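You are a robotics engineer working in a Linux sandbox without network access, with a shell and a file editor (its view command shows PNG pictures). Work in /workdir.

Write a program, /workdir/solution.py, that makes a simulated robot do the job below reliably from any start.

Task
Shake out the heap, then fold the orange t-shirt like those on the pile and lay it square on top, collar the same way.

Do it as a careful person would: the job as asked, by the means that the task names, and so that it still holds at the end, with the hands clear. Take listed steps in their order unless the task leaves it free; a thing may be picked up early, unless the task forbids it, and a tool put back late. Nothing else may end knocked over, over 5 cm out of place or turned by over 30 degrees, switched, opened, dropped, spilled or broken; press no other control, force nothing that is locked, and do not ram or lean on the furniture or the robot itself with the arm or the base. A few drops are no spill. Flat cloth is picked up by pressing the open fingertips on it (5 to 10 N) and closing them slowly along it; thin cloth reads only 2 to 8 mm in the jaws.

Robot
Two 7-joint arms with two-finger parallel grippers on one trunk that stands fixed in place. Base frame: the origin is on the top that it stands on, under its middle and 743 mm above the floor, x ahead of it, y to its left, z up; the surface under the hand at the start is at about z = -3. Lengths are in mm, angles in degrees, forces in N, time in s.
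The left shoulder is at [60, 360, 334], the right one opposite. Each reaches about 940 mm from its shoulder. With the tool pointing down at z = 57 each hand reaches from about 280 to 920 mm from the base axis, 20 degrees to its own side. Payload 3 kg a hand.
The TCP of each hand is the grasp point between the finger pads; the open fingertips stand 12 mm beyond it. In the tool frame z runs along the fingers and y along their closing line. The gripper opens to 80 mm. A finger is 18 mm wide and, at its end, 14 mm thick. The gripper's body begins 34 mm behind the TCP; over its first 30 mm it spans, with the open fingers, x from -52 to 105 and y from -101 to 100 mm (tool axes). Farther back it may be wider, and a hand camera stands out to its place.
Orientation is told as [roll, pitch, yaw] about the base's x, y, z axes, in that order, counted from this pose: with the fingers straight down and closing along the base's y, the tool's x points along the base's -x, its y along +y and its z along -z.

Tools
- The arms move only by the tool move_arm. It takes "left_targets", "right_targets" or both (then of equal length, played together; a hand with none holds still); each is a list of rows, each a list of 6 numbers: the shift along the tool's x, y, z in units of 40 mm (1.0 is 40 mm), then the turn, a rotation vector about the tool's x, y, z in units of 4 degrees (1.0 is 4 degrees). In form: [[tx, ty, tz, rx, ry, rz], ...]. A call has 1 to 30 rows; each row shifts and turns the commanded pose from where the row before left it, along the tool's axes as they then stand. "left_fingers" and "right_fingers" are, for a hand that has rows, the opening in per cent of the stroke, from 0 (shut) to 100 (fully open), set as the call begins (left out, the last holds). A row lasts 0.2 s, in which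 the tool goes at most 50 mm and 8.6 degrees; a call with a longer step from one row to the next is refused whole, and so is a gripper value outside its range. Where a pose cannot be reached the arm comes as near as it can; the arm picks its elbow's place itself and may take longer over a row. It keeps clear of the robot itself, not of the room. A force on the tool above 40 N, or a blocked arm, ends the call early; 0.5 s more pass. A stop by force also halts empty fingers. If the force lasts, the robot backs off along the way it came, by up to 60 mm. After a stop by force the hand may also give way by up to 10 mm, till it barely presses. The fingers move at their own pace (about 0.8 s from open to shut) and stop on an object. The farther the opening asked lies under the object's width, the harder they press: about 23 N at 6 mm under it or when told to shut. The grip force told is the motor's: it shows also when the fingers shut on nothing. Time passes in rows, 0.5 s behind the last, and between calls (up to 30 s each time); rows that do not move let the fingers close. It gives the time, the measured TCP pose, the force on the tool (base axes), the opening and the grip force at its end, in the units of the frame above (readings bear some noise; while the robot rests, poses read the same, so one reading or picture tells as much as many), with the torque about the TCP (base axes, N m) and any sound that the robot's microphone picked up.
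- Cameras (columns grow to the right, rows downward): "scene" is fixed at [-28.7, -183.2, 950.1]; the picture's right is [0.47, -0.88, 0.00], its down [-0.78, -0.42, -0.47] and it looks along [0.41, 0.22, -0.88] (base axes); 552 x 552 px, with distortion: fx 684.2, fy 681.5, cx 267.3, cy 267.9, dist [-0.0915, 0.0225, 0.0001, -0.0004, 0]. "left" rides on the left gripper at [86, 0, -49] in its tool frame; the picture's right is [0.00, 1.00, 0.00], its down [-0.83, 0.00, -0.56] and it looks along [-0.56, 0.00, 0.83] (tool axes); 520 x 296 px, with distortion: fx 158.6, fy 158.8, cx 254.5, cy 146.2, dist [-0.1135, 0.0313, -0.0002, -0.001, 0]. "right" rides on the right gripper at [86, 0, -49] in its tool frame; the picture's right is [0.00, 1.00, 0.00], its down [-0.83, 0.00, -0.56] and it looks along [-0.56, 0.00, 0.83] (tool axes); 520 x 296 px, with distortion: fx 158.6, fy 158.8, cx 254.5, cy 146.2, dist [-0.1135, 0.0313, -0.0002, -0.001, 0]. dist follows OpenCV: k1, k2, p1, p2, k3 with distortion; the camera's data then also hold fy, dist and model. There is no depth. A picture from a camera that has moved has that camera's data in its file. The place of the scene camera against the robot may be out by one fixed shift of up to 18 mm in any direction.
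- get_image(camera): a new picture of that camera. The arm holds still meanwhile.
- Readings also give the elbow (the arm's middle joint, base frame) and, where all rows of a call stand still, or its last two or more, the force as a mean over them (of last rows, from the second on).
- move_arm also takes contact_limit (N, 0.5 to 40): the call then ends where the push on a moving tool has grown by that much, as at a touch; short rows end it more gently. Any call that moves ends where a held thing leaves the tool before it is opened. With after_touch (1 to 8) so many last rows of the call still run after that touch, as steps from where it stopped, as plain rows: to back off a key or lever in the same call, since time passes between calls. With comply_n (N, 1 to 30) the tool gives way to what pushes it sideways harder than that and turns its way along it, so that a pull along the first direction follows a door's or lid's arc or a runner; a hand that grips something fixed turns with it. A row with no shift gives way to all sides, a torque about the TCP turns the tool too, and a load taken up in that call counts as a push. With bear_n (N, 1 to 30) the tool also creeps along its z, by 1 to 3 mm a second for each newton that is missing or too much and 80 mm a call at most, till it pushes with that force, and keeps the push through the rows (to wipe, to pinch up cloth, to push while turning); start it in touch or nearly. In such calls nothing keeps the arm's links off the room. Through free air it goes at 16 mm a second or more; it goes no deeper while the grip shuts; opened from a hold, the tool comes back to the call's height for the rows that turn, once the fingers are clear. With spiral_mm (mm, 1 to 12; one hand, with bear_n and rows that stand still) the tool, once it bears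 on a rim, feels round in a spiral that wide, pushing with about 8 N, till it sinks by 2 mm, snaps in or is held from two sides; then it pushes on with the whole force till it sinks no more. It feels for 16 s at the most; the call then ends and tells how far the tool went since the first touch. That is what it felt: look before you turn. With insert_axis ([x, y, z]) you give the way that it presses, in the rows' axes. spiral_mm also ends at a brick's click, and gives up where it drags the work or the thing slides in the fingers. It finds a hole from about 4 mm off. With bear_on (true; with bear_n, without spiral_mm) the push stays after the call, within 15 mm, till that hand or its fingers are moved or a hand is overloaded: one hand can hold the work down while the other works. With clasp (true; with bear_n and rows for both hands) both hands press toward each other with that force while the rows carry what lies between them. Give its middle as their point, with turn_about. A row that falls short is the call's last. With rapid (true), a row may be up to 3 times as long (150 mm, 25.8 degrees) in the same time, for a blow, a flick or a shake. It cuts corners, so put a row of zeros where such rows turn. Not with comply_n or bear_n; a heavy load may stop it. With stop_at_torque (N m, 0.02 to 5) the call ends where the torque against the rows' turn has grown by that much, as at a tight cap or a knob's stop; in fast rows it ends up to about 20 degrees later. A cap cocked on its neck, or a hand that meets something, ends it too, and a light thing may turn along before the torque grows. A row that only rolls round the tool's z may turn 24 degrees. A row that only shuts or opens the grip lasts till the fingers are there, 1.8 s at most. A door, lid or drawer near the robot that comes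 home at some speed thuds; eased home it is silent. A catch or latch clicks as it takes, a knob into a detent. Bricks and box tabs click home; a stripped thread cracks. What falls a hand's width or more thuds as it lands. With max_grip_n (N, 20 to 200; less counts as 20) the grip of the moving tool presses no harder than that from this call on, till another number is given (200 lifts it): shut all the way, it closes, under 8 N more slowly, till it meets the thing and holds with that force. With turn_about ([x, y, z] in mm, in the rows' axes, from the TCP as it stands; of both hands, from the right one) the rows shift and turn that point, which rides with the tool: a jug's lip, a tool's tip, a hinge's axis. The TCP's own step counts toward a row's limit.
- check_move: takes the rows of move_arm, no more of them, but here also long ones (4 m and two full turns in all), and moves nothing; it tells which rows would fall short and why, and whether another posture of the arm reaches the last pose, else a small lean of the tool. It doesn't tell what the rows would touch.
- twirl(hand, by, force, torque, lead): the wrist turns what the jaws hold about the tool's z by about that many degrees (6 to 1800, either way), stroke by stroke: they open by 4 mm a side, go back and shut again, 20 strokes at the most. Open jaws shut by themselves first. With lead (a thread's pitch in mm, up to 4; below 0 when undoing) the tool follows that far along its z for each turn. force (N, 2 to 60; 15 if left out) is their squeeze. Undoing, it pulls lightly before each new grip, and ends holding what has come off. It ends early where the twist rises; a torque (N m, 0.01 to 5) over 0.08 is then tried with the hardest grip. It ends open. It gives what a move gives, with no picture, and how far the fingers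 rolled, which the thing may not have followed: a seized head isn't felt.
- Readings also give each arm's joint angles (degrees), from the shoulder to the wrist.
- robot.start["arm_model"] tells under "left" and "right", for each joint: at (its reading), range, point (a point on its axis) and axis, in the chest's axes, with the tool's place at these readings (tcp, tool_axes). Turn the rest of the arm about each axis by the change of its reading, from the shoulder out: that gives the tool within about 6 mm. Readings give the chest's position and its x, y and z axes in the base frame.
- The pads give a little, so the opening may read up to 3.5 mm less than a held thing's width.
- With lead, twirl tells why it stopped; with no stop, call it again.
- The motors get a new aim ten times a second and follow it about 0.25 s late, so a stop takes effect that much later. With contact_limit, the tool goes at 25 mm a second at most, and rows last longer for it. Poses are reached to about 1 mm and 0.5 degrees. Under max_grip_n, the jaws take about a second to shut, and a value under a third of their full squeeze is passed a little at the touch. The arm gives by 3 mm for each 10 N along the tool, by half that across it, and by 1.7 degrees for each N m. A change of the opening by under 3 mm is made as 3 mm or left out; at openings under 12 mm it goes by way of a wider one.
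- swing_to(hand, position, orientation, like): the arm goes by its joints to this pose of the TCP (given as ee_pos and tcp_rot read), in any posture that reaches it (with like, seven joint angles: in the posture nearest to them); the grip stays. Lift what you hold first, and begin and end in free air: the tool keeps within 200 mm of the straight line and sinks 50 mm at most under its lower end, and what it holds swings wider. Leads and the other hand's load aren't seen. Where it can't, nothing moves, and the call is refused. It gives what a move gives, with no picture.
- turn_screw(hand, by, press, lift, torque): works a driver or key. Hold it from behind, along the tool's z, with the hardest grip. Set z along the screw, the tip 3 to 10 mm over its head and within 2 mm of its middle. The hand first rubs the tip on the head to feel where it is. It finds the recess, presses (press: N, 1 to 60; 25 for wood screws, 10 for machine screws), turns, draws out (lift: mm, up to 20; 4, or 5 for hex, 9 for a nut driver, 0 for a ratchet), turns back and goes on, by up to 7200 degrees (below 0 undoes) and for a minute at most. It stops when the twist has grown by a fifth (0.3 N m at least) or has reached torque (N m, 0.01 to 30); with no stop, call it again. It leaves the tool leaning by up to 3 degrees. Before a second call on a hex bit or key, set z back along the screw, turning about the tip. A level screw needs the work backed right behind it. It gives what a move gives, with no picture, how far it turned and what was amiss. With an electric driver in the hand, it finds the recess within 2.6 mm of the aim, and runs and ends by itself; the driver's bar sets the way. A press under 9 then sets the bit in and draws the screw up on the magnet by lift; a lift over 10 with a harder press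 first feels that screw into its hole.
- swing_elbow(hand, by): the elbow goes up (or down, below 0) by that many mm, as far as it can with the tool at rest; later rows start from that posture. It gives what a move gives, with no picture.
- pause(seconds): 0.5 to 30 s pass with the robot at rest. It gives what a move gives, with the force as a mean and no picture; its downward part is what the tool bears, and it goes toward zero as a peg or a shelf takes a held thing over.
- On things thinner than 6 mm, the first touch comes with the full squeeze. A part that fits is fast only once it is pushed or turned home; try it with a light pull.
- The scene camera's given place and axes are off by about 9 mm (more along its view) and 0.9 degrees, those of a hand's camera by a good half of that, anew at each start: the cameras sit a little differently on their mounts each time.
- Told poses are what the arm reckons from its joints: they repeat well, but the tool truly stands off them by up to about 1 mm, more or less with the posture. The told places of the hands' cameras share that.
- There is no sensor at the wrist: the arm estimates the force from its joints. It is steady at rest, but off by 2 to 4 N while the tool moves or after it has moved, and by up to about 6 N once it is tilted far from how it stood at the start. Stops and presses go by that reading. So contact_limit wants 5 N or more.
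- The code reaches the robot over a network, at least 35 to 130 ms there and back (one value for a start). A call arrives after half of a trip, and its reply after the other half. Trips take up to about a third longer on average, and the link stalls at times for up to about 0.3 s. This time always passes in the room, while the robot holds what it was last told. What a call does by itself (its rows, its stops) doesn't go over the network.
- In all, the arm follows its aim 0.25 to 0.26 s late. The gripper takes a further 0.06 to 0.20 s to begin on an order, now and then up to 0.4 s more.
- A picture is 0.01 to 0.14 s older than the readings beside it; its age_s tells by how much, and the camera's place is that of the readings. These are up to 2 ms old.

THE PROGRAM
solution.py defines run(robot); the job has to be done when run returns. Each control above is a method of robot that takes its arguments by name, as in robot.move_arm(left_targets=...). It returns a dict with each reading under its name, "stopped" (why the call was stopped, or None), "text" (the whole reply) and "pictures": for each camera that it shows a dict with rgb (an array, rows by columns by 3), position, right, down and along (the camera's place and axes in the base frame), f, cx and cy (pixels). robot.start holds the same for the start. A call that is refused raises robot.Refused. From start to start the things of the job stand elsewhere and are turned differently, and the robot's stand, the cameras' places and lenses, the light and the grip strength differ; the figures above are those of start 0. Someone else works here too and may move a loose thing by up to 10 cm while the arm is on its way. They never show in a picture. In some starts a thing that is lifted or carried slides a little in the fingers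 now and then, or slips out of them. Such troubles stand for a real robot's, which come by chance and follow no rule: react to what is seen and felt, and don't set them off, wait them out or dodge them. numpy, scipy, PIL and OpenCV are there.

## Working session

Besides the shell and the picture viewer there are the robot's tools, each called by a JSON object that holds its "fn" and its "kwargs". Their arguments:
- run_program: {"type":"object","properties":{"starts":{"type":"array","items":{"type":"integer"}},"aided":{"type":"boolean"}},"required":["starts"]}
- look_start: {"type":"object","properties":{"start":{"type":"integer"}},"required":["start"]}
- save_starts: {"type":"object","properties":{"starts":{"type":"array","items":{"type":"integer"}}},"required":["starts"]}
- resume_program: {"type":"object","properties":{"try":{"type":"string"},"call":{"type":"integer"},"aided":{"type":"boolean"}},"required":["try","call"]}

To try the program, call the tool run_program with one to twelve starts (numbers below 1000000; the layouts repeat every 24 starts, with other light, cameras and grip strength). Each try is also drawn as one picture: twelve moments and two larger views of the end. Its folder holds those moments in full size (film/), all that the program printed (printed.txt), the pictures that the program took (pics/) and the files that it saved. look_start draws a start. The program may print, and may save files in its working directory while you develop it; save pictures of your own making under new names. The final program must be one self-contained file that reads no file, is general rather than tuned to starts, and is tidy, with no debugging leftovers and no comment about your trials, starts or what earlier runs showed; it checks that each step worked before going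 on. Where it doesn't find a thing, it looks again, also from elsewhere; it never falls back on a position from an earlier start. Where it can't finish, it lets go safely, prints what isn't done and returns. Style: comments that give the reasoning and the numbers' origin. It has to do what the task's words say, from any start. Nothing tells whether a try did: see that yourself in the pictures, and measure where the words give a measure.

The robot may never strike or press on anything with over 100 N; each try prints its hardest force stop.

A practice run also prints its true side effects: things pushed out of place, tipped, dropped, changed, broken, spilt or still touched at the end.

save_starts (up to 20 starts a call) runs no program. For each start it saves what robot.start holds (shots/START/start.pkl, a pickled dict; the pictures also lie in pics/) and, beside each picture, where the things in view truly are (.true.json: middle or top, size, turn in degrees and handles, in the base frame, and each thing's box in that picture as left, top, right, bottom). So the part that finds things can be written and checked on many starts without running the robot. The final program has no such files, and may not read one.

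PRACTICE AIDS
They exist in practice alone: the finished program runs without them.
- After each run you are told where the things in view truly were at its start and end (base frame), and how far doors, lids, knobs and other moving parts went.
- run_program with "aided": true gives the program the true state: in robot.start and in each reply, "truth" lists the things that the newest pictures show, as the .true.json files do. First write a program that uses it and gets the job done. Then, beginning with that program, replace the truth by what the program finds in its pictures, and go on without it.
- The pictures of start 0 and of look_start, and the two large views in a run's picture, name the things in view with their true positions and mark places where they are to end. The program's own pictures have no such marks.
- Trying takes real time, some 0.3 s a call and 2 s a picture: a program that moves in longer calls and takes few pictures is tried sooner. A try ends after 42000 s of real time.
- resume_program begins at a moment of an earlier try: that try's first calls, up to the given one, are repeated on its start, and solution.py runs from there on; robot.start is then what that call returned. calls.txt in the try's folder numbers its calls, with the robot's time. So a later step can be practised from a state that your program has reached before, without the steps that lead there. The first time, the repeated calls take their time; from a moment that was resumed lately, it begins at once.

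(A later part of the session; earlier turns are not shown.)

```bash
cd /workdir; cat src/40_plan.py
```

```text
# ---------------------------------------------------------------- where there is room

# Plans count heights from the table. A "hold" is a pair of poses, left and right of a heading;
# a "place" is a frame as [x, y, angle]; a "merit" is the least room that is left, in mm.
AMPLE = 30                        # more room than this is no better
BARRED = -22                      # the merit at which a fingertip would come down on an edge
FINGER_SPAN = 56                  # between the middles of the fingers, opened for a pinch
ON_TABLE = FINGERTIP + 2          # the TCP's height in a pinch
STEP_OFF = 35                     # opening fingers step ahead, or the rear one pushes the cloth back
# The arms' feet and the mast's, measured in top-down maps.
ROBOT_FEET = (box(-100, 135, 275, 445), box(-100, 135, -445, -275), 52 * heading(np.arange(0, 360, 30)))
FOOT_PLATES = (box(-110, 160, 260, 460), box(-110, 160, -460, -260))      # thin: cloth may lie on them


def hold(points, z, angle, tilt=0):
    """Poses for two hands at points to the left and right of a heading, closing along it.

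    The cameras point away from each other. A positive tilt points the fingertips ahead.
    """
    sides = np.array([1, -1])
    z, angle, tilt = (np.asarray(v, float)[..., None] for v in (z, angle, tilt))
    span = norm(np.diff(points, axis=-2))
    # Hands that are close lean apart, to make room for the wrists.
    return pose(points, z, angle - 90 * sides, np.interp(span, (0, 1, 120, 270), (0, -20, -20, 0)), tilt * sides)


def pinch_at(left, right):
    """A series of one hold, on the table, closing across the line between its points."""
    points = np.array([left, right], float)
    return hold(points, ON_TABLE, angle_of(points[0] - points[1]) - 90)[None]


def abreast(middle, angle, span):
    """Two points a span apart, left and right of a heading."""
    half = left_of(heading(angle)) * np.asarray(span)[..., None] / 2
    return np.stack([middle + half, middle - half], -2)


def in_places(local, places):
    """Points or poses of a local frame in the base frame, for each place of that frame."""
    places = places.reshape(places.shape[:-1] + (1,) * (local.ndim - 1) + (3,))
    ahead = heading(places[..., 2])
    xy = places[..., :2] + local[..., :1] * ahead + local[..., 1:2] * left_of(ahead)
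    if local.shape[-1] == 2:
        return xy
    return pose(xy, local[..., 2], local[..., 3] + places[..., 2], local[..., 4], local[..., 5])


def ranked(plans, least_score):
    return sorted([plan for plan in plans if plan[0] > least_score], key=lambda plan: -plan[0])


def probes_of(outline):
    """Points on and within an outline, too close together for the mast to stand between."""
    edge = outline_points(outline, 30)
    return np.vstack([outline, edge, (edge[::2] + edge.mean(0)) / 2])


def best_by_heading(places, merits, sector, count):
    """The indices of the best few places in each sector of headings."""
    order = np.argsort(-merits)
    sectors = places[order, 2] % 360 // sector
    return np.concatenate([order[sectors == k][:count] for k in np.unique(sectors)])


def best_places(rate, fresh):
    """Search about the given places for the best ones at each heading; gives their merits too."""
    dice = np.random.default_rng(0)
    places, merits = np.zeros((0, 3)), np.zeros(0)
    for spread in (30, 15, 8, 0):
        places, merits = np.vstack([places, fresh]), np.append(merits, rate(fresh))
        keep = best_by_heading(places, merits, 10, 6)
        keep = keep[merits[keep] > merits.max() - 70]
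        places, merits = places[keep], merits[keep]
        fresh = dice.choice(places, 600) + spread * dice.normal(size=(600, 3)) * [1, 1, 0.3]
    return places, merits


class Room:
    """Where on the table cloth can lie and be pinched."""

    def __init__(self, table, pile):
        grid = self.grid = Grid(table.origin, 790, 8)
        on_table = depth_in_box(table.to_local(grid.xy), TABLE_SIZE)
        from_robot = -grid.depth_in(grid.fill(*ROBOT_FEET))
        from_things = np.minimum(from_robot, -grid.depth_in(grid.fill(pile.to_base(PILE_OUTLINE))))
        self.pile, self.before_pile = pile, pile.moved((PILE_SIZE[0] + 55, 0))
        self.on_table, self.from_robot = on_table, from_robot
        # Much more than the overhang allowed would pull the shirt off the table.
        from_brink = np.minimum(AMPLE * (1 + on_table / OVERHANG), 3 * (on_table + OVERHANG + AMPLE))
        # The open shirt stays before the mast: it doesn't fit between that and an arm's foot.
        self.for_cloth = np.float32(np.min([from_brink, 1.5 * from_things, grid.xy[..., 0] + 20], 0))
        self.for_release = 2 * np.minimum(on_table + AMPLE, from_things - 5)
        self.for_packet = np.minimum(on_table + OVERHANG / 2, from_robot)
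        # No lean of the hand makes room for a fingertip, so that counts double.
        self.for_finger = 2 * np.min([on_table - 6, from_things - 18, -grid.depth_in(grid.fill(*FOOT_PLATES)) - 10], 0)

    def fingers(self, poses):
        return self.grid.sample(self.for_finger, abreast(poses[..., :2], poses[..., 3], FINGER_SPAN)).min(-1)

    def grip(self, cloth, point, depth):
        """The place nearest to a point that lies so deep in the cloth, with room to pinch."""
        places = cloth.grid.xy[cloth.depth >= min(depth, cloth.depth.max())]
        cramped = np.maximum(0.8 * FINGER_SPAN - self.grid.sample(self.for_finger, places), 0)
        return places[(norm(places - point) + cramped).argmin()]

    def floor(self, xy):
        return PILE_HEIGHT * (depth_in_box(self.pile.to_local(xy), PILE_SIZE) > -15)

    def over_pile(self, poses):
        """How far a hand's body keeps from the pile. Heights are better known, so they count more."""
        corners = underside(poses)
        beside = -depth_in_box(self.pile.to_local(corners[..., :2]), PILE_SIZE) - 30
        top = PILE_HEIGHT + np.interp(poses[..., 2:3], (25, 60), (2, PACKET_THICKNESS))
        return np.maximum(beside, 4 * (corners[..., 2] - top)).min(-1)

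    def keeps_off(self, way):
        """Whether the hand stays off the pile, and its fingertips off any edge."""
        return self.over_pile(way).min() > -12 and (way[0, 2] > PILE_HEIGHT or self.fingers(way[0]) > BARRED)

    def margin(self, ways):
        """The least room that the arms have along their ways."""
        *own, between = clearances(ways)      # the hands can still lean away from each other
        # A hand that pinches at a steep slant twists the cloth as it straightens up.
        upright = [45 - 1.6 * way[..., 4] + np.maximum(way[..., 2] - 20, 0) for way in ways.values()]
        return least([*own, np.maximum(between, between / 2), *map(self.over_pile, ways.values()), *upright])

    def roomier(self, hand, way, may_turn):
        """A hand's way with its camera on the side on which it has more room."""
        options = leaned(hand, unwound(hand, np.array([way, turned_round(way)])))
        room = least(own_clearances(*arm_shape(hand, options)) + [self.over_pile(options)])
        turn = may_turn & (np.minimum(room[1], AMPLE) > room[0] + 5)
        return np.where(turn[..., None, None], options[1], options[0])

    def manned(self, holds):
        """The ways for each choice of hands that could go through a series of holds.

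        Holds whose two points coincide are for one hand. Hands that are close together have no
        room for a camera between them.
        """
        span = norm(holds[..., 0, :2] - holds[..., 1, :2]).min(-1)
        crews = (HANDS, HANDS[::-1]) if span.any() else (HANDS[:1], HANDS[1:])
        return [{hand: self.roomier(hand, holds[..., side, :], (span == 0) | (span > 290))
                 for side, hand in enumerate(crew)} for crew in crews]

    def lying(self, outline, places):
        return self.grid.sample(self.for_cloth, in_places(probes_of(outline), places)).min(-1)

    def reaching(self, holds, places):
        return np.max([self.margin(ways) for ways in self.manned(in_places(holds, places))], axis=0)

    def holding(self, holds, places):
        """The merit of places for holds that begin with a pinch and end over the table."""
        first, last = in_places(holds[0], places), in_places(holds[-1], places)
        ends = np.minimum(self.fingers(first), self.grid.sample(self.for_release, last[..., :2]))
        return np.minimum(ends.min(-1), self.reaching(holds, places))

    def folding(self, holds, places):
        """The same for a fold, whose pinches can't be set elsewhere: it falls steeply as they get barred."""
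        fingers = self.fingers(in_places(holds[0], places)).min(-1)
        return np.minimum(self.holding(holds[::2], places), 4 * (fingers - BARRED) - 40)

    def laying(self, length, width, places):
        """The merit of places for hands that come down to them, a width apart, with cloth of a length."""
        behind = np.linspace(0, length + DRAG, 6)
        return self.reaching(hold(abreast(np.outer(behind, (-1, 0)), 0, width), 23 + 0.9 * behind, 0 * behind), places)

    def places(self, outline, later):
        """The best places to lay an outline in; later(places) rates what is to be done there."""
        grid, angles, rooms = self.grid, np.arange(0, 360, 10), []
        for angle in angles:
            cells = np.int32(np.round(Frame((0, 0), angle).to_base(probes_of(outline)) / grid.cell))
            kernel = np.zeros((2 * abs(cells).max() + 1,) * 2, np.uint8)
            kernel[tuple(cells.T + abs(cells).max())] = 1
            rooms.append(cv2.erode(self.for_cloth, kernel, borderValue=-999))
        turn, row, column = np.nonzero(rooms > np.minimum(np.max(rooms) - 50, 0))
        roomy = np.random.default_rng(0).permutation(np.column_stack([grid.xy[row, column], angles[turn]]))

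        def rate(places):
            merits = np.minimum([self.lying(outline, places), later(places)], AMPLE)
            return 0.8 * merits.min(0) + 0.2 * merits.max(0)

        return best_places(rate, roomy[:1500])


def descend(misses, start, lowest, highest):
    """Least squares by damped Newton steps, for a function that rates many trials at once."""
    best, units, stalls = start[None], np.eye(len(start)), 0
    for _ in range(40):
        # Where two clearances are equally tight, only a wide probe shows the way between them.
        here, probe = misses(best)[0], (0.3, 2, 7)[stalls]
        behind = misses(best - probe * units) if stalls else here
        slopes = (misses(best + probe * units) - behind) / (2 * probe if stalls else probe)
        slopes[(np.clip(best - slopes @ here, lowest, highest) == best)[0]] = 0
        steps = [np.linalg.solve(slopes @ slopes.T + damping * units, slopes @ here)
                 for damping in np.logspace(-4, 1, 11)]
        trials = np.clip(best - steps, lowest, highest)
        costs = norm(misses(trials))
        if costs.min() < norm(here) - 0.05:
            best, stalls = trials[[costs.argmin()]], 0
        elif (stalls := stalls + 1) > 2 or norm(here) < 4:
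            break
    return best


def eased(room, course, numbers=(), wanted=AMPLE / 2):
    """A scored plan whose hands lean and turn a little, so that the arms have the room wanted.

    course(numbers) gives the ways and the costs of those numbers; each number is given as
    (first guess, lowest, highest).
    """
    guess, lowest, highest = np.reshape(numbers, (-1, 3)).T
    course = functools.lru_cache(course)
    first, _ = course(tuple(guess))
    plain = np.array(list(first.values()))
    # An arm that reaches past the mast to the other side has to stay before it, and leans that way.
    passing = [hand for hand, way in first.items() if way[0, 0] > 0 > SIDE[hand] * room.pile.origin[1]]
    leant = [through_gap(hand, way) if hand in passing else leaned(hand, way) for hand, way in first.items()]
    leans = (leant - plain)[..., 3:]
    # Where the hand presses, both fingertips have to be down and to close the right way.
    presses = plain[..., 2] - room.floor(plain[..., :2]) < ON_TABLE + 7
    prices = np.where(presses[..., None], (1 / 4, 1 / 10, 0), (1 / 12, 1 / 16, 1 / 16))
    leans[prices == 0] = 0

    def leaning(trials):
        ways, costs = zip(*(course(tuple(trial[:len(guess)])) for trial in trials))
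        ways = np.array([list(each.values()) for each in ways])
        tilts = trials[:, len(guess):].reshape(-1, *leans.shape)
        ways[..., 3:] += tilts
        return dict(zip(first, np.swapaxes(ways, 0, 1))), [np.array(costs), tilts * prices, np.diff(tilts, axis=2) / 16]

    def shortfalls(trials):
        ways, costs = leaning(trials)
        ways = divided(ways, 1 + norm(np.diff(plain[0, :, :4], axis=0)) / 60)
        rooms = [clearance - wanted for clearance in clearances(ways)]
        for hand, way in ways.items():
            rooms += [room.over_pile(way), 4 * (underside(way)[..., 2].min(-1) - PACKET_THICKNESS)]
            if hand in passing:
                rooms.append(8 * (SIDE[hand] * bearing(hand, elbow_and_wrist(hand, way)[1]) + 100))
        costs += [np.minimum(left, 0) / 2 for left in np.broadcast_arrays(*rooms)]
        return np.hstack([cost.reshape(len(cost), -1) for cost in costs])

    best = descend(shortfalls, np.append(guess, leans), np.append(lowest, np.where(prices, -80, 0)),
                   np.append(highest, np.where(prices, 80, 0)))
    log('eased', round(-norm(shortfalls(best))[0]), best[0, :len(guess)], list(first), abs(best)[0, len(guess):].reshape(-1, 3).max(0), why(room, part(leaning(best)[0], 0)))
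    return -norm(shortfalls(best))[0], part(leaning(best)[0], 0)


# ---------------------------------------------------------------- plans for shaking out

DRAG = 40                         # hanging cloth is dragged so far as it is laid, to draw it out
HANGING = 6                       # the pose of a lay's way at which the cloth hangs free
NEARLY_FLAT = 0.8 * FLAT.area     # no more than a sleeve or a corner is then folded over
DIAGONAL = 545                    # from a grip at a cuff to the hem's far corner


def lay_plans(room, points, angle, middle, length, width, places, merits, lead=0):
    """Scored ways that take the cloth up at one or two points, let it hang and lay it down.

    A place is where the hands let go, a width apart, and the heading on which they get there.
    The left point leads: it hangs so much higher and is laid so much farther; the right one lags.
    """
    start = points.mean(0)
    hang = places[:, :2] - (length + DRAG) * heading(places[:, 2])
    # It is first peeled up toward its own middle, so that it isn't dragged over anything.
    carried = np.array([0, 0, 0, 0.25, 0.5, 0.75, 1, 1, 1, 1, 1, 1, 1])
    laid = np.array([0, 0.5, 0.85, 1, 1 + STEP_OFF / (length + DRAG)])
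    xy = (start + middle) / 2 + carried[:, None] * (hang - (start + middle) / 2)[:, None]
    xy[:, :2] = start
    xy[:, -5:] += laid[:, None] * (places[:, :2] - hang)[:, None]
    top = length + PILE_HEIGHT + 25
    z = [ON_TABLE, 55, *top * np.array([0.55, 0.8, 0.95, 1, 1, 1]), *np.interp(laid, (0, 1), (length + 15, 23))]
< truncated lines 273-369 >
...n cloth.lack(frame.to_base(spots))


def stroke_plans(room, cloth, frame, spot, lack):
    """One hand presses near the cloth's edge and draws it outward to a spot, by a little more than it lacks."""
    outward = unit(spot - FLAT.middle)
    edge = cloth.edge_from(frame, FLAT.middle, outward)
    start, angle = room.grip(cloth, frame.to_base(edge - 32 * outward), 22), frame.angle + angle_of(outward)
    plans = []
    for share, across in itertools.product((1, 0.7, 0.4), (90, 0)):
        xy = start + np.outer([0, share * min(lack + 10, 80)], heading(angle))
        holds = hold(abreast(xy, 0, 0), ON_TABLE, [angle + across] * 2)
        if room.fingers(holds).min() > BARRED:
            plans += [(min(room.margin(ways), 0) + 30 * share + across / 30, ways) for ways in room.manned(holds)]
    return plans


# ---------------------------------------------------------------- plans for folding

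SIDE_GRIPS = np.array([[22, HEM[1]], [340, 255]])     # the hem's corner and the cuff
DROP = 14                         # lower fingertips would drag the cloth that they sweep over
SIDE_BITE, END_BITE = 24, 30      # the inner finger comes down so far in from the cloth's edge
BESIDE = 10                       # and the outer one so far beside it


def fold_holds(edges, creases, angle, bite, drops):
    """Holds that take two points of the cloth's edge over a crease, toward a heading.

    The fingertips let go at the heights drops, and sweep on to unroll what they have pinched.
    """
    ahead = heading(angle)
    order = np.argsort(-edges @ left_of(ahead))
    radius = ((creases - edges) @ ahead - bite / 4)[order]
    swung = np.array([0, 0, 0.85, 1.15, 1.85, 2, 2])[:, None]
    along = np.maximum(swung * radius, bite)
    along[0] = (bite - BESIDE) / 2
    along[-1] += bite + 22
    # Tilted ahead, the outer finger reaches the table beside the cloth and gets under its edge.
    holds = hold(edges[order] + along[..., None] * ahead, FINGERTIP, angle, [EDGE_TILT, 5, 0, -5, -10, 0, 5])
    # The path is lower than a circle, so that the flap stays slack and doesn't lift the rest.
    holds[..., 2] += np.take(drops, order) + 0.8 * (1 - abs(swung - 1)) * (radius - bite / 2) + 3 * (swung < 2)
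    holds[0, :, 2] = ON_TABLE + 2
    return holds


def side_holds(side, edges, bite):
    """Toward the hem the crease slants inward, and the hem's corner goes square across it."""
    holds = fold_holds(edges, np.outer((HEM_CREASE + 3, CREASE), (0, side)), -90 * side, bite, (DROP, DROP + 3))
    at_hem = holds[:, holds[0, :, 0].argmin()]
    at_hem[:, 0] += abs(at_hem[:, 1] - at_hem[0, 1]) * (CREASE - HEM_CREASE) / TAPER
    return holds


def side_fold(side, cloth, frame, bite):
    return side_holds(side, np.array([cloth.edge_from(frame, (x, 0), (0, side)) for x in SIDE_GRIPS[:, 0]]), bite)


def end_fold(cloth, frame, bite):
    """The collar's half goes over the rest; the crease takes up about 15 mm of it."""
    beside_neck = [cloth.edge_from(frame, (385, 0), (0, side)) - (0, 18 * side) for side in (1, -1)]
    edges = np.array([cloth.edge_from(frame, point, (1, 0)) for point in beside_neck])
    crease = frame.to_local(cloth.edge)[:, 0].max() - PILE_SIZE[0] - 15
    return fold_holds(edges, (crease, 0), 180, bite, (DROP + 8,) * 2)


def side_fold_merits(room, places):
    """The merits of the flat shirt's places for folding in its left and its right side."""
    folds = [side_holds(side, SIDE_GRIPS * (1, side), SIDE_BITE) for side in (1, -1)]
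    return np.array([room.holding(holds[::2], places) for holds in folds])


def slide_plans(room, frame, outline, press, later, lead):
    """Scored ways that press on the cloth and slide it, to where later(places) is good enough.

    Cloth that reaches far from the fingers can only be pulled, in the direction lead.
    """
    middle, body = outline.mean(0), np.clip(outline, (-np.inf, -CREASE), (np.inf, CREASE))
    here, shares = frame.place, np.linspace(0, 1, 7)[:, None]

    def paths(places):
        """The cloth turns about its middle."""
        steps = here + shares * (places - here)[:, None]
        middles = in_places(middle, steps)
        steps[..., :2] += middles[:, :1] + shares * (middles[:, -1:] - middles[:, :1]) - middles
        return steps

    def rate(places):
        lying = room.lying(outline, paths(places)[:, 2:])
        merits = [later(places), lying.min(-1) + 15, room.holding(press, places), np.full(len(places), AMPLE),
                  AMPLE + 2 * room.grid.sample(room.on_table, in_places(body, places)).min(-1)]
        moves = frame.to_local(in_places(outline, places)) - outline
        if lead is None:          # an end that is pushed against something would be crushed
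            merits.append(4 * (lying[:, -1] + 4))
        else:
            merits.append((moves @ lead - 0.7 * abs(moves @ left_of(lead))).min(-1) + AMPLE)
        return np.min(merits, axis=0) - norm(moves).mean(-1) / 12

    dice = np.random.default_rng(0)
    by_pile = frame.moved(*frame.offset_of(room.before_pile)).place
    places = np.vstack([dice.normal(about, spread, (400, 3)) for about, spread in (
        (here, (30, 30, 8)), (here, (90, 90, 25)), (here, (150, 150, 100)), (by_pile, (30, 30, 8)))])
    places[:, :2] += in_places(middle, here * (0, 0, 1)) - in_places(middle, places * (0, 0, 1))
    places, merits = best_places(rate, places)
    plans, worthwhile = [], rate(here[None])[0] + 4       # a slide ends so far off its aim
    for ways in room.manned(in_places(press[0], paths(places))):
        scores = merits + 2 * np.minimum(room.margin(ways), 0)
        plans += [(scores[k], part(ways, k)) for k in np.argsort(-scores)[:3] if merits[k] > worthwhile]
    return plans


# ---------------------------------------------------------------- plans for stacking

# The folded shirt, the "packet", is always held at its folded edge, where no layer can escape.
ON_PILE = PILE_HEIGHT + FINGERTIP + 14        # the TCP's height as it lets go over the pile
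# Laying it, a hand goes through these distances from the pile's folded edge and heights, from
# where the hanging end first touches; the cloth then neither slides nor bunches.
LAYING = np.array([(236, PILE_HEIGHT + 229), (152, PILE_HEIGHT + 150), (50, PILE_HEIGHT + 50), (18, ON_PILE)], float)
OVER_PILE = 6                     # the pose of a carry's way at which the packet hangs by the pile
GAP = np.array([[250, 140], [20, 180]])       # the way between the mast and an arm
GRIP = 68                         # from the middle; held farther out, the side flaps would be drawn open
SPREAD = 97                       # the mean distance of its weight from its middle


def folded_edge(ys, inward):
    return np.array([[inward - PILE_SIZE[0] / 2, y] for y in ys])


def misplacement(packet, pile):
    """How far the packet's worst edge lies from the pile's."""
    return abs(pile.to_local(packet.to_base(PACKET.outline)) - PACKET.outline).max()


def carry_course(room, packet, hands, turned, numbers):
    """Two hands hang the packet from its corners and lay it on the pile, collar first.

    Where the farther arm can't follow, its hand may let go at some height, and the packet may be
    laid short, on an arc, to be dragged on afterwards. A turned hand has its camera inward.
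    """
    *detours, lift, short, bend, height = numbers
    arc = short / 160 * np.degrees(bend / 100)
    axle = 2 * SPREAD ** 2 / PILE_SIZE[0]         # a dragged packet follows like a trailer
    goal = room.pile.moved((axle, 0) + short * heading(arc / 2), arc).moved((-axle, 0))
    top, floor = LAYING[0, 1] + 45, room.floor(packet.to_base(folded_edge([0], END_BITE)[0]))
    # It is peeled up toward its open end, as it will be laid, so that the layers don't slide on each other.
    lifting = np.array([((END_BITE - BESIDE) / 2, floor + ON_TABLE + 6), (END_BITE, floor + 42),
                        (140, floor + 184), (160, top)])
    laying = np.vstack([(LAYING[0, 0], top + lift / 2), LAYING, LAYING[-1] + (-STEP_OFF, 6)])
    middles = np.vstack([frame.to_base(folded_edge([0], x))
                         for frame, steps in ((packet, lifting), (goal, laying)) for x, _ in steps])
    detours, turn = np.reshape(detours, (2, 3)), wrap(goal.angle - packet.angle)
    behind_mast = room.pile.origin[0] < 0 < packet.origin[0]
    via = GAP * (1, np.sign(room.pile.origin[1])) if behind_mast else along_way(middles[3:5], (1 / 3, 2 / 3))
    middles = np.insert(middles, 4, via + detours[:, :2], axis=0)
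    angles = packet.angle + 180 + np.array([0] * 4 + [*turn * np.array([1, 2]) / 3 + detours[:, 2]] + [turn] * 6)
    spans = 2 * GRIP + 5 * (np.arange(len(angles)) > 1)        # the hands part to keep the edge taut
    holds = hold(abreast(middles, angles, spans), [*lifting[:, 1], top + lift / 2, top + lift, *laying[:, 1]], angles,
                 [-EDGE_TILT, -5] + [0] * 7 + [-5, -15, -15])
    far = np.argmax([norm(room.pile.origin - SHOULDER[hand][:2]) for hand in hands])
    last = np.interp(ON_PILE + height, *LAYING[::-1, ::-1].T) - max(STEP_OFF - 2 * height, 0), ON_PILE + height
    behind, above = np.maximum(last - laying, 0).T
    # The hand that stays behind comes inward, or the cloth between the hands would be torn from them.
    inward = np.pad(spans[-1] - np.sqrt(spans[-1] ** 2 - behind[:-1] ** 2 - above[:-1] ** 2), (0, 1), "edge")
    holds[OVER_PILE:, far, :2] += np.outer(behind, goal.x) + np.outer(inward, MIRROR[far] * goal.y)
    holds[OVER_PILE:, far, 2] += above
    ways = {hand: unwound(hand, turned_round(way) if about else way)
            for hand, way, about in zip(hands, np.swapaxes(holds, 0, 1), turned)}
    # The hanging packet has to pass the mast and the arms' feet, and to find room where it lands.
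    sides = abreast(middles[3:-3], angles[3:-3], PILE_SIZE[1])
    swept = ndimage.zoom(sides, (3, 2, 1), order=1, mode="nearest").reshape(-1, 2)
    rooms = (room.grid.sample(room.from_robot, swept) - 20,
             room.grid.sample(room.for_packet, goal.to_base(PACKET.edge[::3])))
    return ways, np.concatenate([np.minimum(np.concatenate(rooms), 0) / 5, detours.ravel() / 60,
                                 [lift / 60, short / 12, bend / 25, height / 5]])


def carry_plans(room, packet, wanted, least_score):
    """The best few scored ways for the carry, worked out from several first guesses."""
    plans = []
    for (height, short), turned, hands in itertools.product(
            ((0, 0), (45, 0), (45, 80), (45, 160)), ((0, 0), (0, 1), (1, 0)), (HANDS, HANDS[::-1])):
        numbers = [(0, -300, 300), (0, -300, 300), (0, -80, 80)] * 2 + [
            (120 if height else 10, 0, 200), (short, 0, 180), (0, -50, 50), (height, 0, GRIP)]
        course = functools.partial(carry_course, room, packet, hands, turned)
        ways, _ = course(np.array(numbers)[:, 0])
        crossed = (ways["left"] - ways["right"])[[0, OVER_PILE], 1].min() < -110
        if not crossed and least(clearances({hand: leaned(hand, way[:1]) for hand, way in ways.items()})) > -25:
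            plans.append(eased(room, course, numbers, wanted))
            if plans[-1][0] > -6:
                break
    return ranked(plans, least_score)[:4]


def dragged(packet, grip, path):
    """The packet's frames as a point of it is drawn along a path; it turns freely about that point."""
    frames = [packet]
    for step, point in zip(np.diff(path, axis=0), path[1:]):
        lever = frames[-1].to_base(grip) - frames[-1].origin
        turn = np.degrees(step @ left_of(lever) / (lever @ lever + SPREAD ** 2))
        frames.append(Frame(point, frames[-1].angle + turn).moved(-grip))
    return frames


def drag_plans(room, packet):
    """One hand drags the packet onto the pile by that point of its folded edge that squares it best."""
    pile, shares = room.pile, np.linspace(0, 1, 9)
    drags = []
    for grip, bow in itertools.product(folded_edge(range(-80, 81, 20), END_BITE / 2), np.linspace(-0.3, 0.3, 21)):
        start, end = packet.to_base(grip), pile.to_base(grip)
        path = start + np.outer(shares, end - start) + np.outer(bow * np.sin(np.pi * shares), left_of(end - start))
        frames = dragged(packet, grip, path)
        off = misplacement(frames[-1], pile)
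        # Cloth can't be pushed, and a packet that meets the pile askew would shove it.
        if (off < min(0.7 * misplacement(packet, pile), 30) and (end - start) @ unit(start - packet.origin) > -4
                and all(abs(wrap(frame.angle - pile.angle)) < 30 for frame in frames)
                and room.grid.sample(room.from_robot, path[:5]).min() > CREASE - 25 - abs(grip[1])):
            drags.append((off + abs(grip[1]) * norm(end - start) / 400 + 10 * abs(bow), path))
    plans = []
    for _, same_grip in itertools.groupby(drags, lambda drag: drag[1][0, 0]):
        cost, path = min(same_grip, key=lambda drag: drag[0])
        # Held lower, the drooping corners would catch on the pile's edge and push it along.
        lift = np.minimum(np.where(shares < 0.5, 1 / 3, 0.7 * (1 - shares)) * norm(path[-1] - path[0]), 50)
        plans += pull_plans(room, path, ON_PILE + lift, packet.angle, 3 * cost)
    return plans


def pull_plans(room, path, heights, first, cost):
    """One hand pinches the packet's folded edge and takes it along a path, from a first heading to the pile's."""
    floor, last = room.floor(path[0]), room.pile.angle
    pinching = path[0] + np.outer((-BESIDE / 2, END_BITE / 2), heading(first))
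    xy = np.vstack([pinching, path, path[-1] - STEP_OFF * heading(last)])
    angles = first + 180 + np.array([0, 0, *np.linspace(0, 1, len(path)), 1]) * wrap(last - first)
    holds = hold(abreast(xy, angles, 0), [floor + ON_TABLE + 6, floor + 30, *heights, ON_PILE + 6], angles,
                 [-EDGE_TILT, -5] + [0] * (len(path) - 1) + [-10, -10])
    return [(min(room.margin(ways), AMPLE) - cost, ways) for ways in room.manned(holds)]


def tug_plans(room, cloth, packet):
    """One hand draws a corner of the folded edge outward, if it can the one that lies farthest within the pile's."""
    pile = room.pile
    outline = pile.to_local(cloth.edge)
    outward = np.array([(-1, 1), (-1, -1)])
    corners = outline[(outline @ outward.T).argmax(0)]
    # A packet that is shorter than the pile is to lack as much at either end.
    length = np.clip(outline[:, 0].max() - corners[:, 0].mean(), 224, PILE_SIZE[0])
    lacks = np.maximum((length / 2 - 5, CREASE - 13) - corners * outward, 0)      # the corners are round
    log('TUG', corners.ravel(), lacks.ravel())
    plans = []
    for corner, lack, out in zip(corners, lacks, outward):
        start = Frame(pile.to_base(corner), packet.angle).to_base(-out * (END_BITE / 2 - 3, 17))
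        path = start + np.outer((0, 0.5, 1), pile.to_base(lack * out) - pile.origin)
        if norm(lack) > 10:
            plans += pull_plans(room, path, ON_PILE + np.array([8, 12, 0]), packet.angle, -4 * norm(lack))
    return plans
```

```bash
cd /workdir; ls runs/048_start2005/film; python3 -c "
from PIL import Image
import glob
for f in sorted(glob.glob('runs/048_start2005/film/*')): print(f, Image.open(f).size)
print(Image.open('runs/048_start2005/film.png').size)
"; sed -n 275,330p src/50_job.py
```

```text
00_0s.png
01_38s.png
02_64s.png
03_108s.png
04_156s.png
05_196s.png
06_273s.png
07_339s.png
08_470s.png
09_666s.png
10_741s.png
11_863s.png
runs/048_start2005/film/00_0s.png (640, 400)
runs/048_start2005/film/01_38s.png (640, 400)
runs/048_start2005/film/02_64s.png (640, 400)
runs/048_start2005/film/03_108s.png (640, 400)
runs/048_start2005/film/04_156s.png (640, 400)
runs/048_start2005/film/05_196s.png (640, 400)
runs/048_start2005/film/06_273s.png (640, 400)
runs/048_start2005/film/07_339s.png (640, 400)
runs/048_start2005/film/08_470s.png (640, 400)
runs/048_start2005/film/09_666s.png (640, 400)
runs/048_start2005/film/10_741s.png (640, 400)
runs/048_start2005/film/11_863s.png (640, 400)
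(1280, 1000)
        with contextlib.suppress(Trouble):
            arms.stay(HANDS, STROKE / 2)
        arms.rise(HANDS, 180)

    @contextlib.contextmanager
    def attempt(self, step):
        """If a step goes wrong, let go; the next look shows what has come of it."""
        try:
            yield
        except Trouble as trouble:
            print(f"{step} went wrong: {trouble}")
            self.let_go()

    def stroke(self, ways, opening):
        """Press on the cloth and draw it along under the fingertips."""
        self.press(ways, opening, 26)
        # The arm is springy: 0.7 mm below the touch, it presses with 2 N more.
        pressing = {hand: raised(way, self.arms.pose(hand)[2] - way[0, 2] - 0.7) for hand, way in ways.items()}
        self.arms.follow(pressing, GENTLE)
        self.arms.rise(ways, 150)

    def slide(self, frame, shape, press, later, lead=None):
        """Slide the cloth to where there is room; gives its new frame."""
        if not (ways := self.get_ready(slide_plans(self.room, frame, shape.outline, press, later, lead))):
            return frame
        self.stroke(ways, STROKE)
        start, end = (Frame(at[:2], at[3]) for at in next(iter(ways.values()))[[0, -1]])
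        log('SLID', frame.offset_of(end.moved(*start.offset_of(frame))))
        return end.moved(*start.offset_of(frame))

    def presses(self, cloth, frame, spots):
        """A hold near two spots at which both wide open fingers stand on the cloth."""
        return pinch_at(*(frame.to_local(self.room.grip(cloth, at, 56)) for at in frame.to_base(spots)))

    # -------- shaking out

    def stretch(self, ways):
        """Part the hands toward the ways' second poses till the cloth is taut; gives the ways so wide."""
        apart = {hand: unit((ways[hand] - ways[OTHER[hand]]) * LEVEL) for hand in HANDS}
        spare = (ways["left"][1] - ways["left"][0]) @ apart["left"][0]
        while spare > 2:
            spare -= min(spare, 8)
            self.bear({hand: ways[hand][1] - spare * apart[hand][1] for hand in HANDS}, BRISK)
            if -np.mean([self.arms.force(hand) @ apart[hand][1, :3] for hand in HANDS]) > 2.8:       # N: taut
                spare += 6
                break
        return {hand: ways[hand] - max(spare, 0) * apart[hand] for hand in HANDS}

    def shake_and_lay(self, ways, opening):
        """Take the shirt up, flick it three times so that it falls open, and lay it down."""
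        if not self.pinch(ways, opening, 12):
            raise Trouble("a pinch caught no cloth")
        self.bear(part(ways, slice(1, HANGING + 1)), (CALM, *[BRISK] * (HANGING - 1)))
        self.arms.raise_elbows(ways)
        ways = part(ways, slice(HANGING, None))
        ways = part(self.stretch(ways) if len(ways) == 2 else ways, slice(1, None))
```

```bash
cd /workdir; cat dev/lg.py; cat runs/048_start2008/printed.txt; python3 dev/lg.py 048:2008 0 9999 'FAULTS|STACK|TUG|FAIL|FAR' 170 | cut -c1-200 | head -120
```

```text
# lg.py RUN_startN fromlook tolook [regex] : compact log between two looks
import sys,re
n=0; pat=sys.argv[4] if len(sys.argv)>4 else '.'; W=int(sys.argv[5]) if len(sys.argv)>5 else 200
for l in open(f'/workdir/runs/{sys.argv[1].replace(":","_start")}/log.txt'):
    w=l.split()
    if len(w)>2 and w[1]=='LOOK': n=int(w[2])
    if int(sys.argv[2])<=n<int(sys.argv[3]) and re.search(pat,l):
        l=l.split(' ',1)[-1].strip(); l=re.sub(r' F\[[^\]]*\]| None|\{\'(max_grip|contact)[^}]*\}|array|; the commanded pose[^lr]*','',l); l=re.sub(r'(?<!w\d)\.\d+','',l); l=re.sub(r' +',' ',l).replace(', ',',')
        print(l[:W])
Beginning anew: a fold came out untidy
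Beginning anew: the folded shirt is not of the pile's size
Beginning anew: the folded shirt is not square on the pile
Laying the folded shirt went wrong: a hand fell short of its aim
Beginning anew: the folded shirt is not of the pile's size
Laying the folded shirt went wrong: a hand fell short of its aim
Beginning anew: the folded shirt is not square on the pile
A shake went wrong: stopped in row 7 (left hand): the held thing left the tool; the commanded pose is now the measured one
Beginning anew: stopped in row 5 (left hand): the arm was blocked (arm near the other arm); the commanded pose is now the measured one
Laying the folded shirt went wrong: a hand fell short of its aim
Not quite done: the folded shirt has cloth sticking out
FAULTS {" pile's size": -1,'sticking out': -1,'has a lump': 0,'s not smooth': 1,'n the middle': -19}
FAR -117 -105
FAULTS {" pile's size": 30,'sticking out': 18,'has a lump': 10,'s not smooth': 3,'n the middle': -27}
FAULTS {" pile's size": -18,'sticking out': -6,'has a lump': -8,'s not smooth': -3,'n the middle': -16}
FAIL stopped in row 7 (left hand): the arm was blocked (arm near the other arm)red one {'right': ([-326,-192,89,208,-1,20]),'left': ([-197,-157,133,-159,-52,-51])} t: 157
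FAR -108 -108
FAULTS {" pile's size": -7,'sticking out': -6,'has a lump': 6,'s not smooth': 6,'n the middle': -26}
STACK (([ 12,-26. ]),-8) (([ 12,-26. ]),-8) 44 [-7,-6,6,6,-26]
TUG [ -82 72 -111 -95] [24 16. 0. 0. ]
FAR -120 -120
FAULTS {" pile's size": -2,'sticking out': -3,'has a lump': -10,'s not smooth': -8,'n the middle': -5}
STACK (([ 2,-20]),-4) (([ 2,-20]),-4) 30 [-2,-3,-10,-8,-5]
TUG [-114 84 -116 -93] [0. 4 0. 0. ]
FAULTS {" pile's size": -2,'sticking out': -3,'has a lump': -10,'s not smooth': -8,'n the middle': -5,' on the pile': 18}
FAULTS {" pile's size": -7,'sticking out': -9,'has a lump': -4,'s not smooth': -3,'n the middle': -13}
FAIL a hand fell short of its aim {'right': ([-373,-135,114,41,-7,-19]),'left': ([-179,-169,130,28,78,41])} t: 2632 | left_ee_pos: [-199,-163,126] | left_tcp_rot: [43,79,
FAR -96 -96
FAULTS {" pile's size": 5,'sticking out': -2,'has a lump': 2,'s not smooth': -8,'n the middle': -10}
STACK (([ 20. ,-19]),-11) (([ 24,-19]),-11) 46 [5,-2,2,-8,-10]
FAR -117 -117
FAULTS {" pile's size": 22,'sticking out': 10,'has a lump': -12,'s not smooth': -7,'n the middle': -15}
FAIL stopped in row 10 (left hand): the arm was blocked (arm near the other arm)red one {'left': ([ 463,343,123,-171,-12,4]),'right': ([292,318. ,123,8,-12,-4])} t: 3156 
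FAULTS {" pile's size": -10,'sticking out': -8,'has a lump': -6,'s not smooth': -3,'n the middle': -23}
FAIL a hand fell short of its aim {'right': ([-375,-130,114,43,-4,-20]),'left': ([-187,-175,148,34,52,60. ])} t: 3456 | left_ee_pos: [-211,-160,139] | left_tcp_rot: [60,5
FAR -115 -115
FAULTS {" pile's size": 18,'sticking out': 14,'has a lump': -4,'s not smooth': -4,'n the middle': -7}
STACK (([ 6. ,-24]),-5) (([ 6,-24]),-5) 36 [18,14,-4,-4,-7]
TUG [ -96 78 -109 -93] [10 9 0. 0. ]
FAR -118 -118
FAULTS {" pile's size": 6,'sticking out': 3,'has a lump': -10,'s not smooth': -7,'n the middle': -2}
STACK (([ 2,-18]),-3) (([ 2,-18]),-3) 26 [6,3,-10,-7,-2]
TUG [-119 86 -111 -92] [0. 2. 0 0. ]
FAULTS {" pile's size": 6,'sticking out': 3,'has a lump': -10,'s not smooth': -7,'n the middle': -2,' on the pile': 16}
FAIL stopped in row 7 (left hand): the held thing left the toolred one {'left': ([ 339,450,594,-161,0. ,0. ])} t: 3610 | left_ee_pos: [115,47,233] | left_tcp_rot: [-2,-3,
FAIL stopped in row 10 (left hand): the arm was blocked (arm near the other arm)red one {'left': ([ 460,349. ,123,-169,-12,4]),'right': ([286,316,123,10,-12,-4])} t: 3889
FAIL stopped in row 3 (left hand): the arm was blocked (arm near the other arm)red one {'left': ([ 460,349. ,123,-169,-17,4]),'right': ([286,316,123,27,-0. ,-4])} t: 3909
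FAIL stopped in row 5 (left hand): the arm was blocked (arm near the other arm)red one {'right': ([592,203,21,153,-3,-2]),'left': ([434,280,21,-26,-12,-4])} t: 3946 | lef
FAULTS {" pile's size": -13,'sticking out': -8,'has a lump': -10,'s not smooth': -3,'n the middle': -17}
FAIL a hand fell short of its aim {'right': ([-375,-130,114,43,-4,-21]),'left': ([-181,-126,106,57,97. ,37])} t: 4689 | left_ee_pos: [-209,-137,110] | left_tcp_rot: [-128
FAR -108 -108
FAULTS {" pile's size": -10,'sticking out': -1,'has a lump': 2,'s not smooth': -7,'n the middle': -8}
STACK (([ 16,-19]),0) (([ 16,-19]),0) 21 [-10,-1,2,-7,-8]
TUG [ -82 76 -101 -86] [24 11 5 1]
FAR -116 -116
FAULTS {" pile's size": 1,'sticking out': 3,'has a lump': -4,'s not smooth': -7,'n the middle': -6}
STACK (([10,-9]),5) (([10,-9]),5) 20 [1,3,-4,-7,-6]
TUG [-114. 79. -92 -96] [ 0. 9 14 0. ]
FAR -118 -118
FAULTS {" pile's size": -5,'sticking out': 3,'has a lump': -4,'s not smooth': -7,'n the middle': -26}
STACK (([ 3,-12. ]),3) (([ 3,-12. ]),3) 18 [-5,3,-4,-7,-26]
TUG [-120 74 -112 -101] [ 0. 13 0. 0. ]
FAR -121 -121
FAULTS {" pile's size": -1,'sticking out': 1,'has a lump': -6,'s not smooth': -8,'n the middle': -14}
STACK (([ 0,-10. ]),0) (([ 0,-10. ]),0) 11 [-1,1,-6,-8,-14]
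FAULTS {" pile's size": -1,'sticking out': 1,'has a lump': -6,'s not smooth': -8,'n the middle': -14,' on the pile': 1}
```

```bash
cd /workdir; cat > dev/ends.py <<'E'
# ends.py RUN start... : the two large end views of each try
import sys,os
from PIL import Image, ImageDraw
ims=[]
for s in sys.argv[2:]:
    im=Image.open(f'runs/{sys.argv[1]}_start{s}/film.png').convert('RGB').crop((0,600,1280,1000))
    ImageDraw.Draw(im).text((5,385),s,fill=(255,0,0)); ims.append(im)
out=Image.new('RGB',(1280,400*len(ims)))
for i,im in enumerate(ims): out.paste(im,(0,400*i))
out.save('view/a.jpg',quality=88)
E
python3 dev/ends.py 048 2005 2008 2003
```

```text
(no output)
```

View /workdir/view/a.jpg

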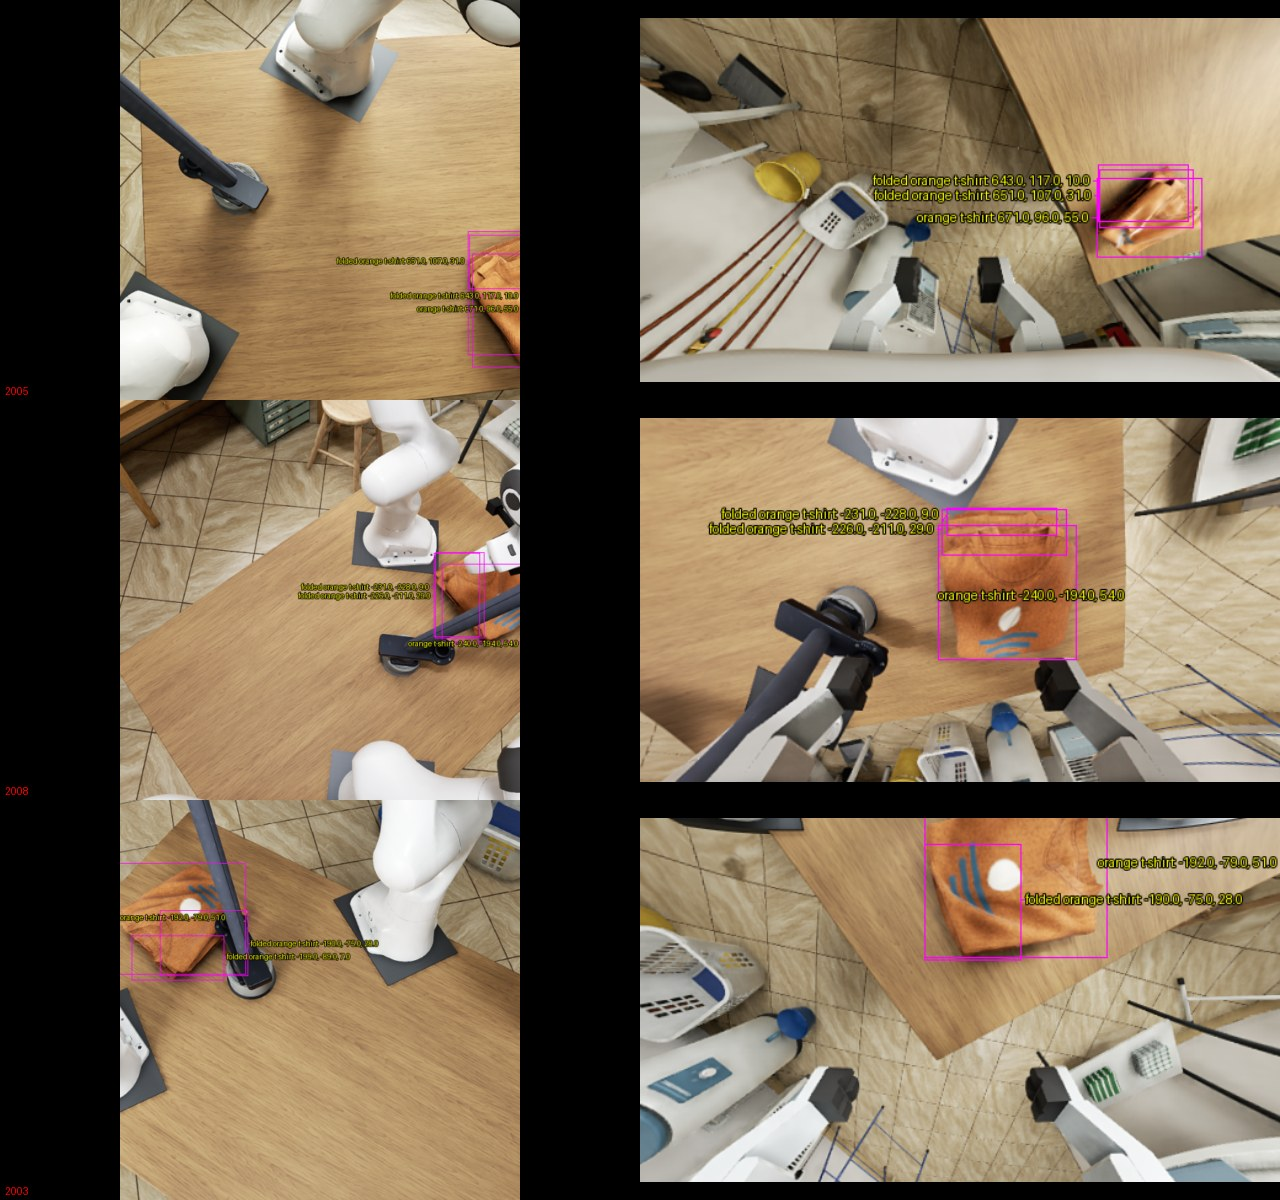

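```bash
cd /workdir; for s in 2000 2001 2002 2003 2004 2005 2006 2007 2009 2010 2011; do echo "== $s"; python3 dev/lg.py 048:$s 0 9999 'FAULTS|STACK|TUG|FAR|pile \(' 170 | sed -e "s/FAULTS//; s/\" pile's size\"/sz/; s/'sticking out'/out/; s/'has a lump'/lump/; s/'s not smooth'/sm/; s/'n the middle'/col/" | cut -c1-110 | tail -13; done
```

```text
== 2000
 {sz: -10,out: -8,lump: -10,sm: -3,col: -14}
pile (([-1,-0]),-0)
 {sz: -11,out: -9,lump: -10,sm: -3,col: -17}
STACK (([ 0,-2]),-1) (([218,359]),-2) 364 [-11,-9,-10,-3,-17]
pile (([0,0]),0)
FAR -115 -115
 {sz: -18,out: -6,lump: -12,sm: -8,col: -19}
STACK (([ 5,-6]),-3) (([ 5,-6]),-3) 14 [-18,-6,-12,-8,-19]
 {sz: -18,out: -6,lump: -12,sm: -8,col: -19,' on the pile': -8}
== 2001
 {sz: 243,out: 235,lump: -22,sm: 2,col: 14}
 {sz: -15,out: -8,lump: -12,sm: -1,col: -21}
pile (([-0,-0]),-0)
FAR -122 -119
 {sz: -13,out: -1,lump: -4,sm: -8,col: -12}
STACK (([ 2,-0]),-2) (([ 2,-0]),-2) 7 [-13,-1,-4,-8,-12]
 {sz: -13,out: -1,lump: -4,sm: -8,col: -12,' on the pile': -11}
== 2002
 {sz: -14,out: -5,lump: -8,sm: 1,col: -13}
pile (([-6. ,-8]),-1)
FAR -117 -117
 {sz: -12,out: -9,lump: -10,sm: -7,col: -22}
STACK (([ 0,-7]),-4) (([ 4,-7]),-3) 16 [-12,-9,-10,-7,-22]
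 {sz: -12,out: -9,lump: -10,sm: -7,col: -22,' on the pile': -6}
== 2003
 {sz: -20,out: -11,lump: -8,sm: -2,col: -27}
pile (([-1. ,0]),-0)
FAR -108 -78
 {sz: -15,out: 4,lump: -4,sm: -8,col: -24}
STACK (([-4,-9]),-3) (([39,-7]),-4) 49 [-15,4,-4,-8,-24]
FAR -110 -110
 {sz: -15,out: -3,lump: -10,sm: -4,col: -27}
STACK (([13,-3]),-1) (([13,-3]),-1) 15 [-15,-3,-10,-4,-27]
 {sz: -15,out: -3,lump: -10,sm: -4,col: -27,' on the pile': -7}
== 2004
 {sz: -15,out: -4,lump: -52,sm: -8,col: -12}
pile (([-0,-0]),-0)
FAR -119 -119
 {sz: -3,out: -7,lump: -6,sm: -8,col: -8}
STACK (([3,1]),-1) (([3,1]),-1) 5 [-3,-7,-6,-8,-8]
 {sz: -3,out: -7,lump: -6,sm: -8,col: -8,' on the pile': -11}
== 2005
TUG [-109 89 -117 -93] [0. 0. 0. 0.]
FAR -124 -124
 {sz: 1,out: -5,lump: -12,sm: -8,col: -18}
STACK (([-2,0]),-0) (([-2,0]),-0) 3 [1,-5,-12,-8,-18]
TUG [-117 94 -120 -93] [0. 0. 0. 0.]
FAR -126 -126
 {sz: 2,out: -4,lump: -10,sm: -6,col: -19}
STACK (([-4,0]),-0) (([-4,0]),-0) 5 [2,-4,-10,-6,-19]
TUG [-122. 88 -122 -89] [0. 0 0. 0. ]
FAR -126 -126
 {sz: -1,out: -5,lump: -10,sm: -4,col: -6}
STACK (([-5,0]),-1) (([-5,0]),-1) 7 [-1,-5,-10,-4,-6]
 {sz: -1,out: -5,lump: -10,sm: -4,col: -6,' on the pile': -10}
== 2006
 {sz: 3,out: 0,lump: -18,sm: -8,col: -26,' on the pile': 12}
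 {sz: -20,out: -7,lump: -6,sm: -2,col: -25}
pile (([-0,0]),-0)
 {sz: -4,out: 3,lump: -12,sm: -8,col: -28}
STACK (([ -9,-26]),-1) (([ 99,-14]),-22) 147 [-4,3,-12,-8,-28]
FAR -115 -115
 {sz: -3,out: -2,lump: -14,sm: -8,col: -21}
STACK (([5,9]),0) (([5,9]),0) 11 [-3,-2,-14,-8,-21]
TUG [-109 100 -101 -72] [ 3 0. 11 16. ]
FAR -125 -125
 {sz: -3,out: -3,lump: -16,sm: -8,col: -26}
STACK (([-2,2]),-0) (([-2,2]),-0) 3 [-3,-3,-16,-8,-26]
 {sz: -3,out: -3,lump: -16,sm: -8,col: -26,' on the pile': -9}
== 2007
 {sz: -11,out: -8,lump: -8,sm: -3,col: -12}
pile (([-0,-0]),-0)
 {sz: 12,out: 35,lump: -10,sm: -7,col: -17}
STACK (([-10,-4]),-2) (([96,-0]),-9) 114 [12,35,-10,-7,-17]
FAR -111 -111
 {sz: -19,out: -7,lump: -12,sm: -7,col: -14}
STACK (([13,4]),0) (([13,4]),0) 14 [-19,-7,-12,-7,-14]
 {sz: -19,out: -7,lump: -12,sm: -7,col: -14,' on the pile': -8}
== 2009
 {sz: -15,out: -9,lump: -4,sm: -3,col: -17}
pile (([-1,-0]),-0)
FAR -115 -97
 {sz: -15,out: -3,lump: -4,sm: -8,col: -15}
STACK (([ 1,-19]),-7) (([ 30,-13]),-12) 55 [-15,-3,-4,-8,-15]
FAR -121 -121
 {sz: -15,out: -5,lump: -10,sm: -7,col: -6}
STACK (([ 3,-5]),-0) (([ 3,-5]),-0) 6 [-15,-5,-10,-7,-6]
 {sz: -15,out: -5,lump: -10,sm: -7,col: -6,' on the pile': -9}
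== 2010
STACK (([10,3]),-2) (([43,1]),-6) 55 [-7,-2,-14,-8,-26]
FAR -108 -108
 {sz: -13,out: -9,lump: -4,sm: -4,col: -26}
STACK (([16,0]),-2) (([16,0]),-2) 22 [-13,-9,-4,-4,-26]
TUG [-94 81 -96 -79] [16 7. 15 8]
FAR -113 -112
 {sz: -18,out: -9,lump: -13,sm: -7,col: -27}
STACK (([11. ,-5]),-5) (([11. ,-5]),-5) 21 [-18,-9,-13,-7,-27]
TUG [ -98 83 -112 -86] [11 5 0. 2]
FAR -118 -118
 {sz: -19,out: -8,lump: -10,sm: -7,col: -21}
STACK (([ 3,-1]),-3) (([ 3,-1]),-3) 9 [-19,-8,-10,-7,-21]
 {sz: -19,out: -8,lump: -10,sm: -7,col: -21,' on the pile': -13}
== 2011
 {sz: -16,out: -7,lump: -2,sm: 0,col: -20}
pile (([-0,-0]),-0)
FAR -121 -121
 {sz: -14,out: -3,lump: -16,sm: -8,col: -21}
STACK (([ 0,-0]),1) (([ 0,-0]),1) 3 [-14,-3,-16,-8,-21]
 {sz: -14,out: -3,lump: -16,sm: -8,col: -21,' on the pile': -14}
```

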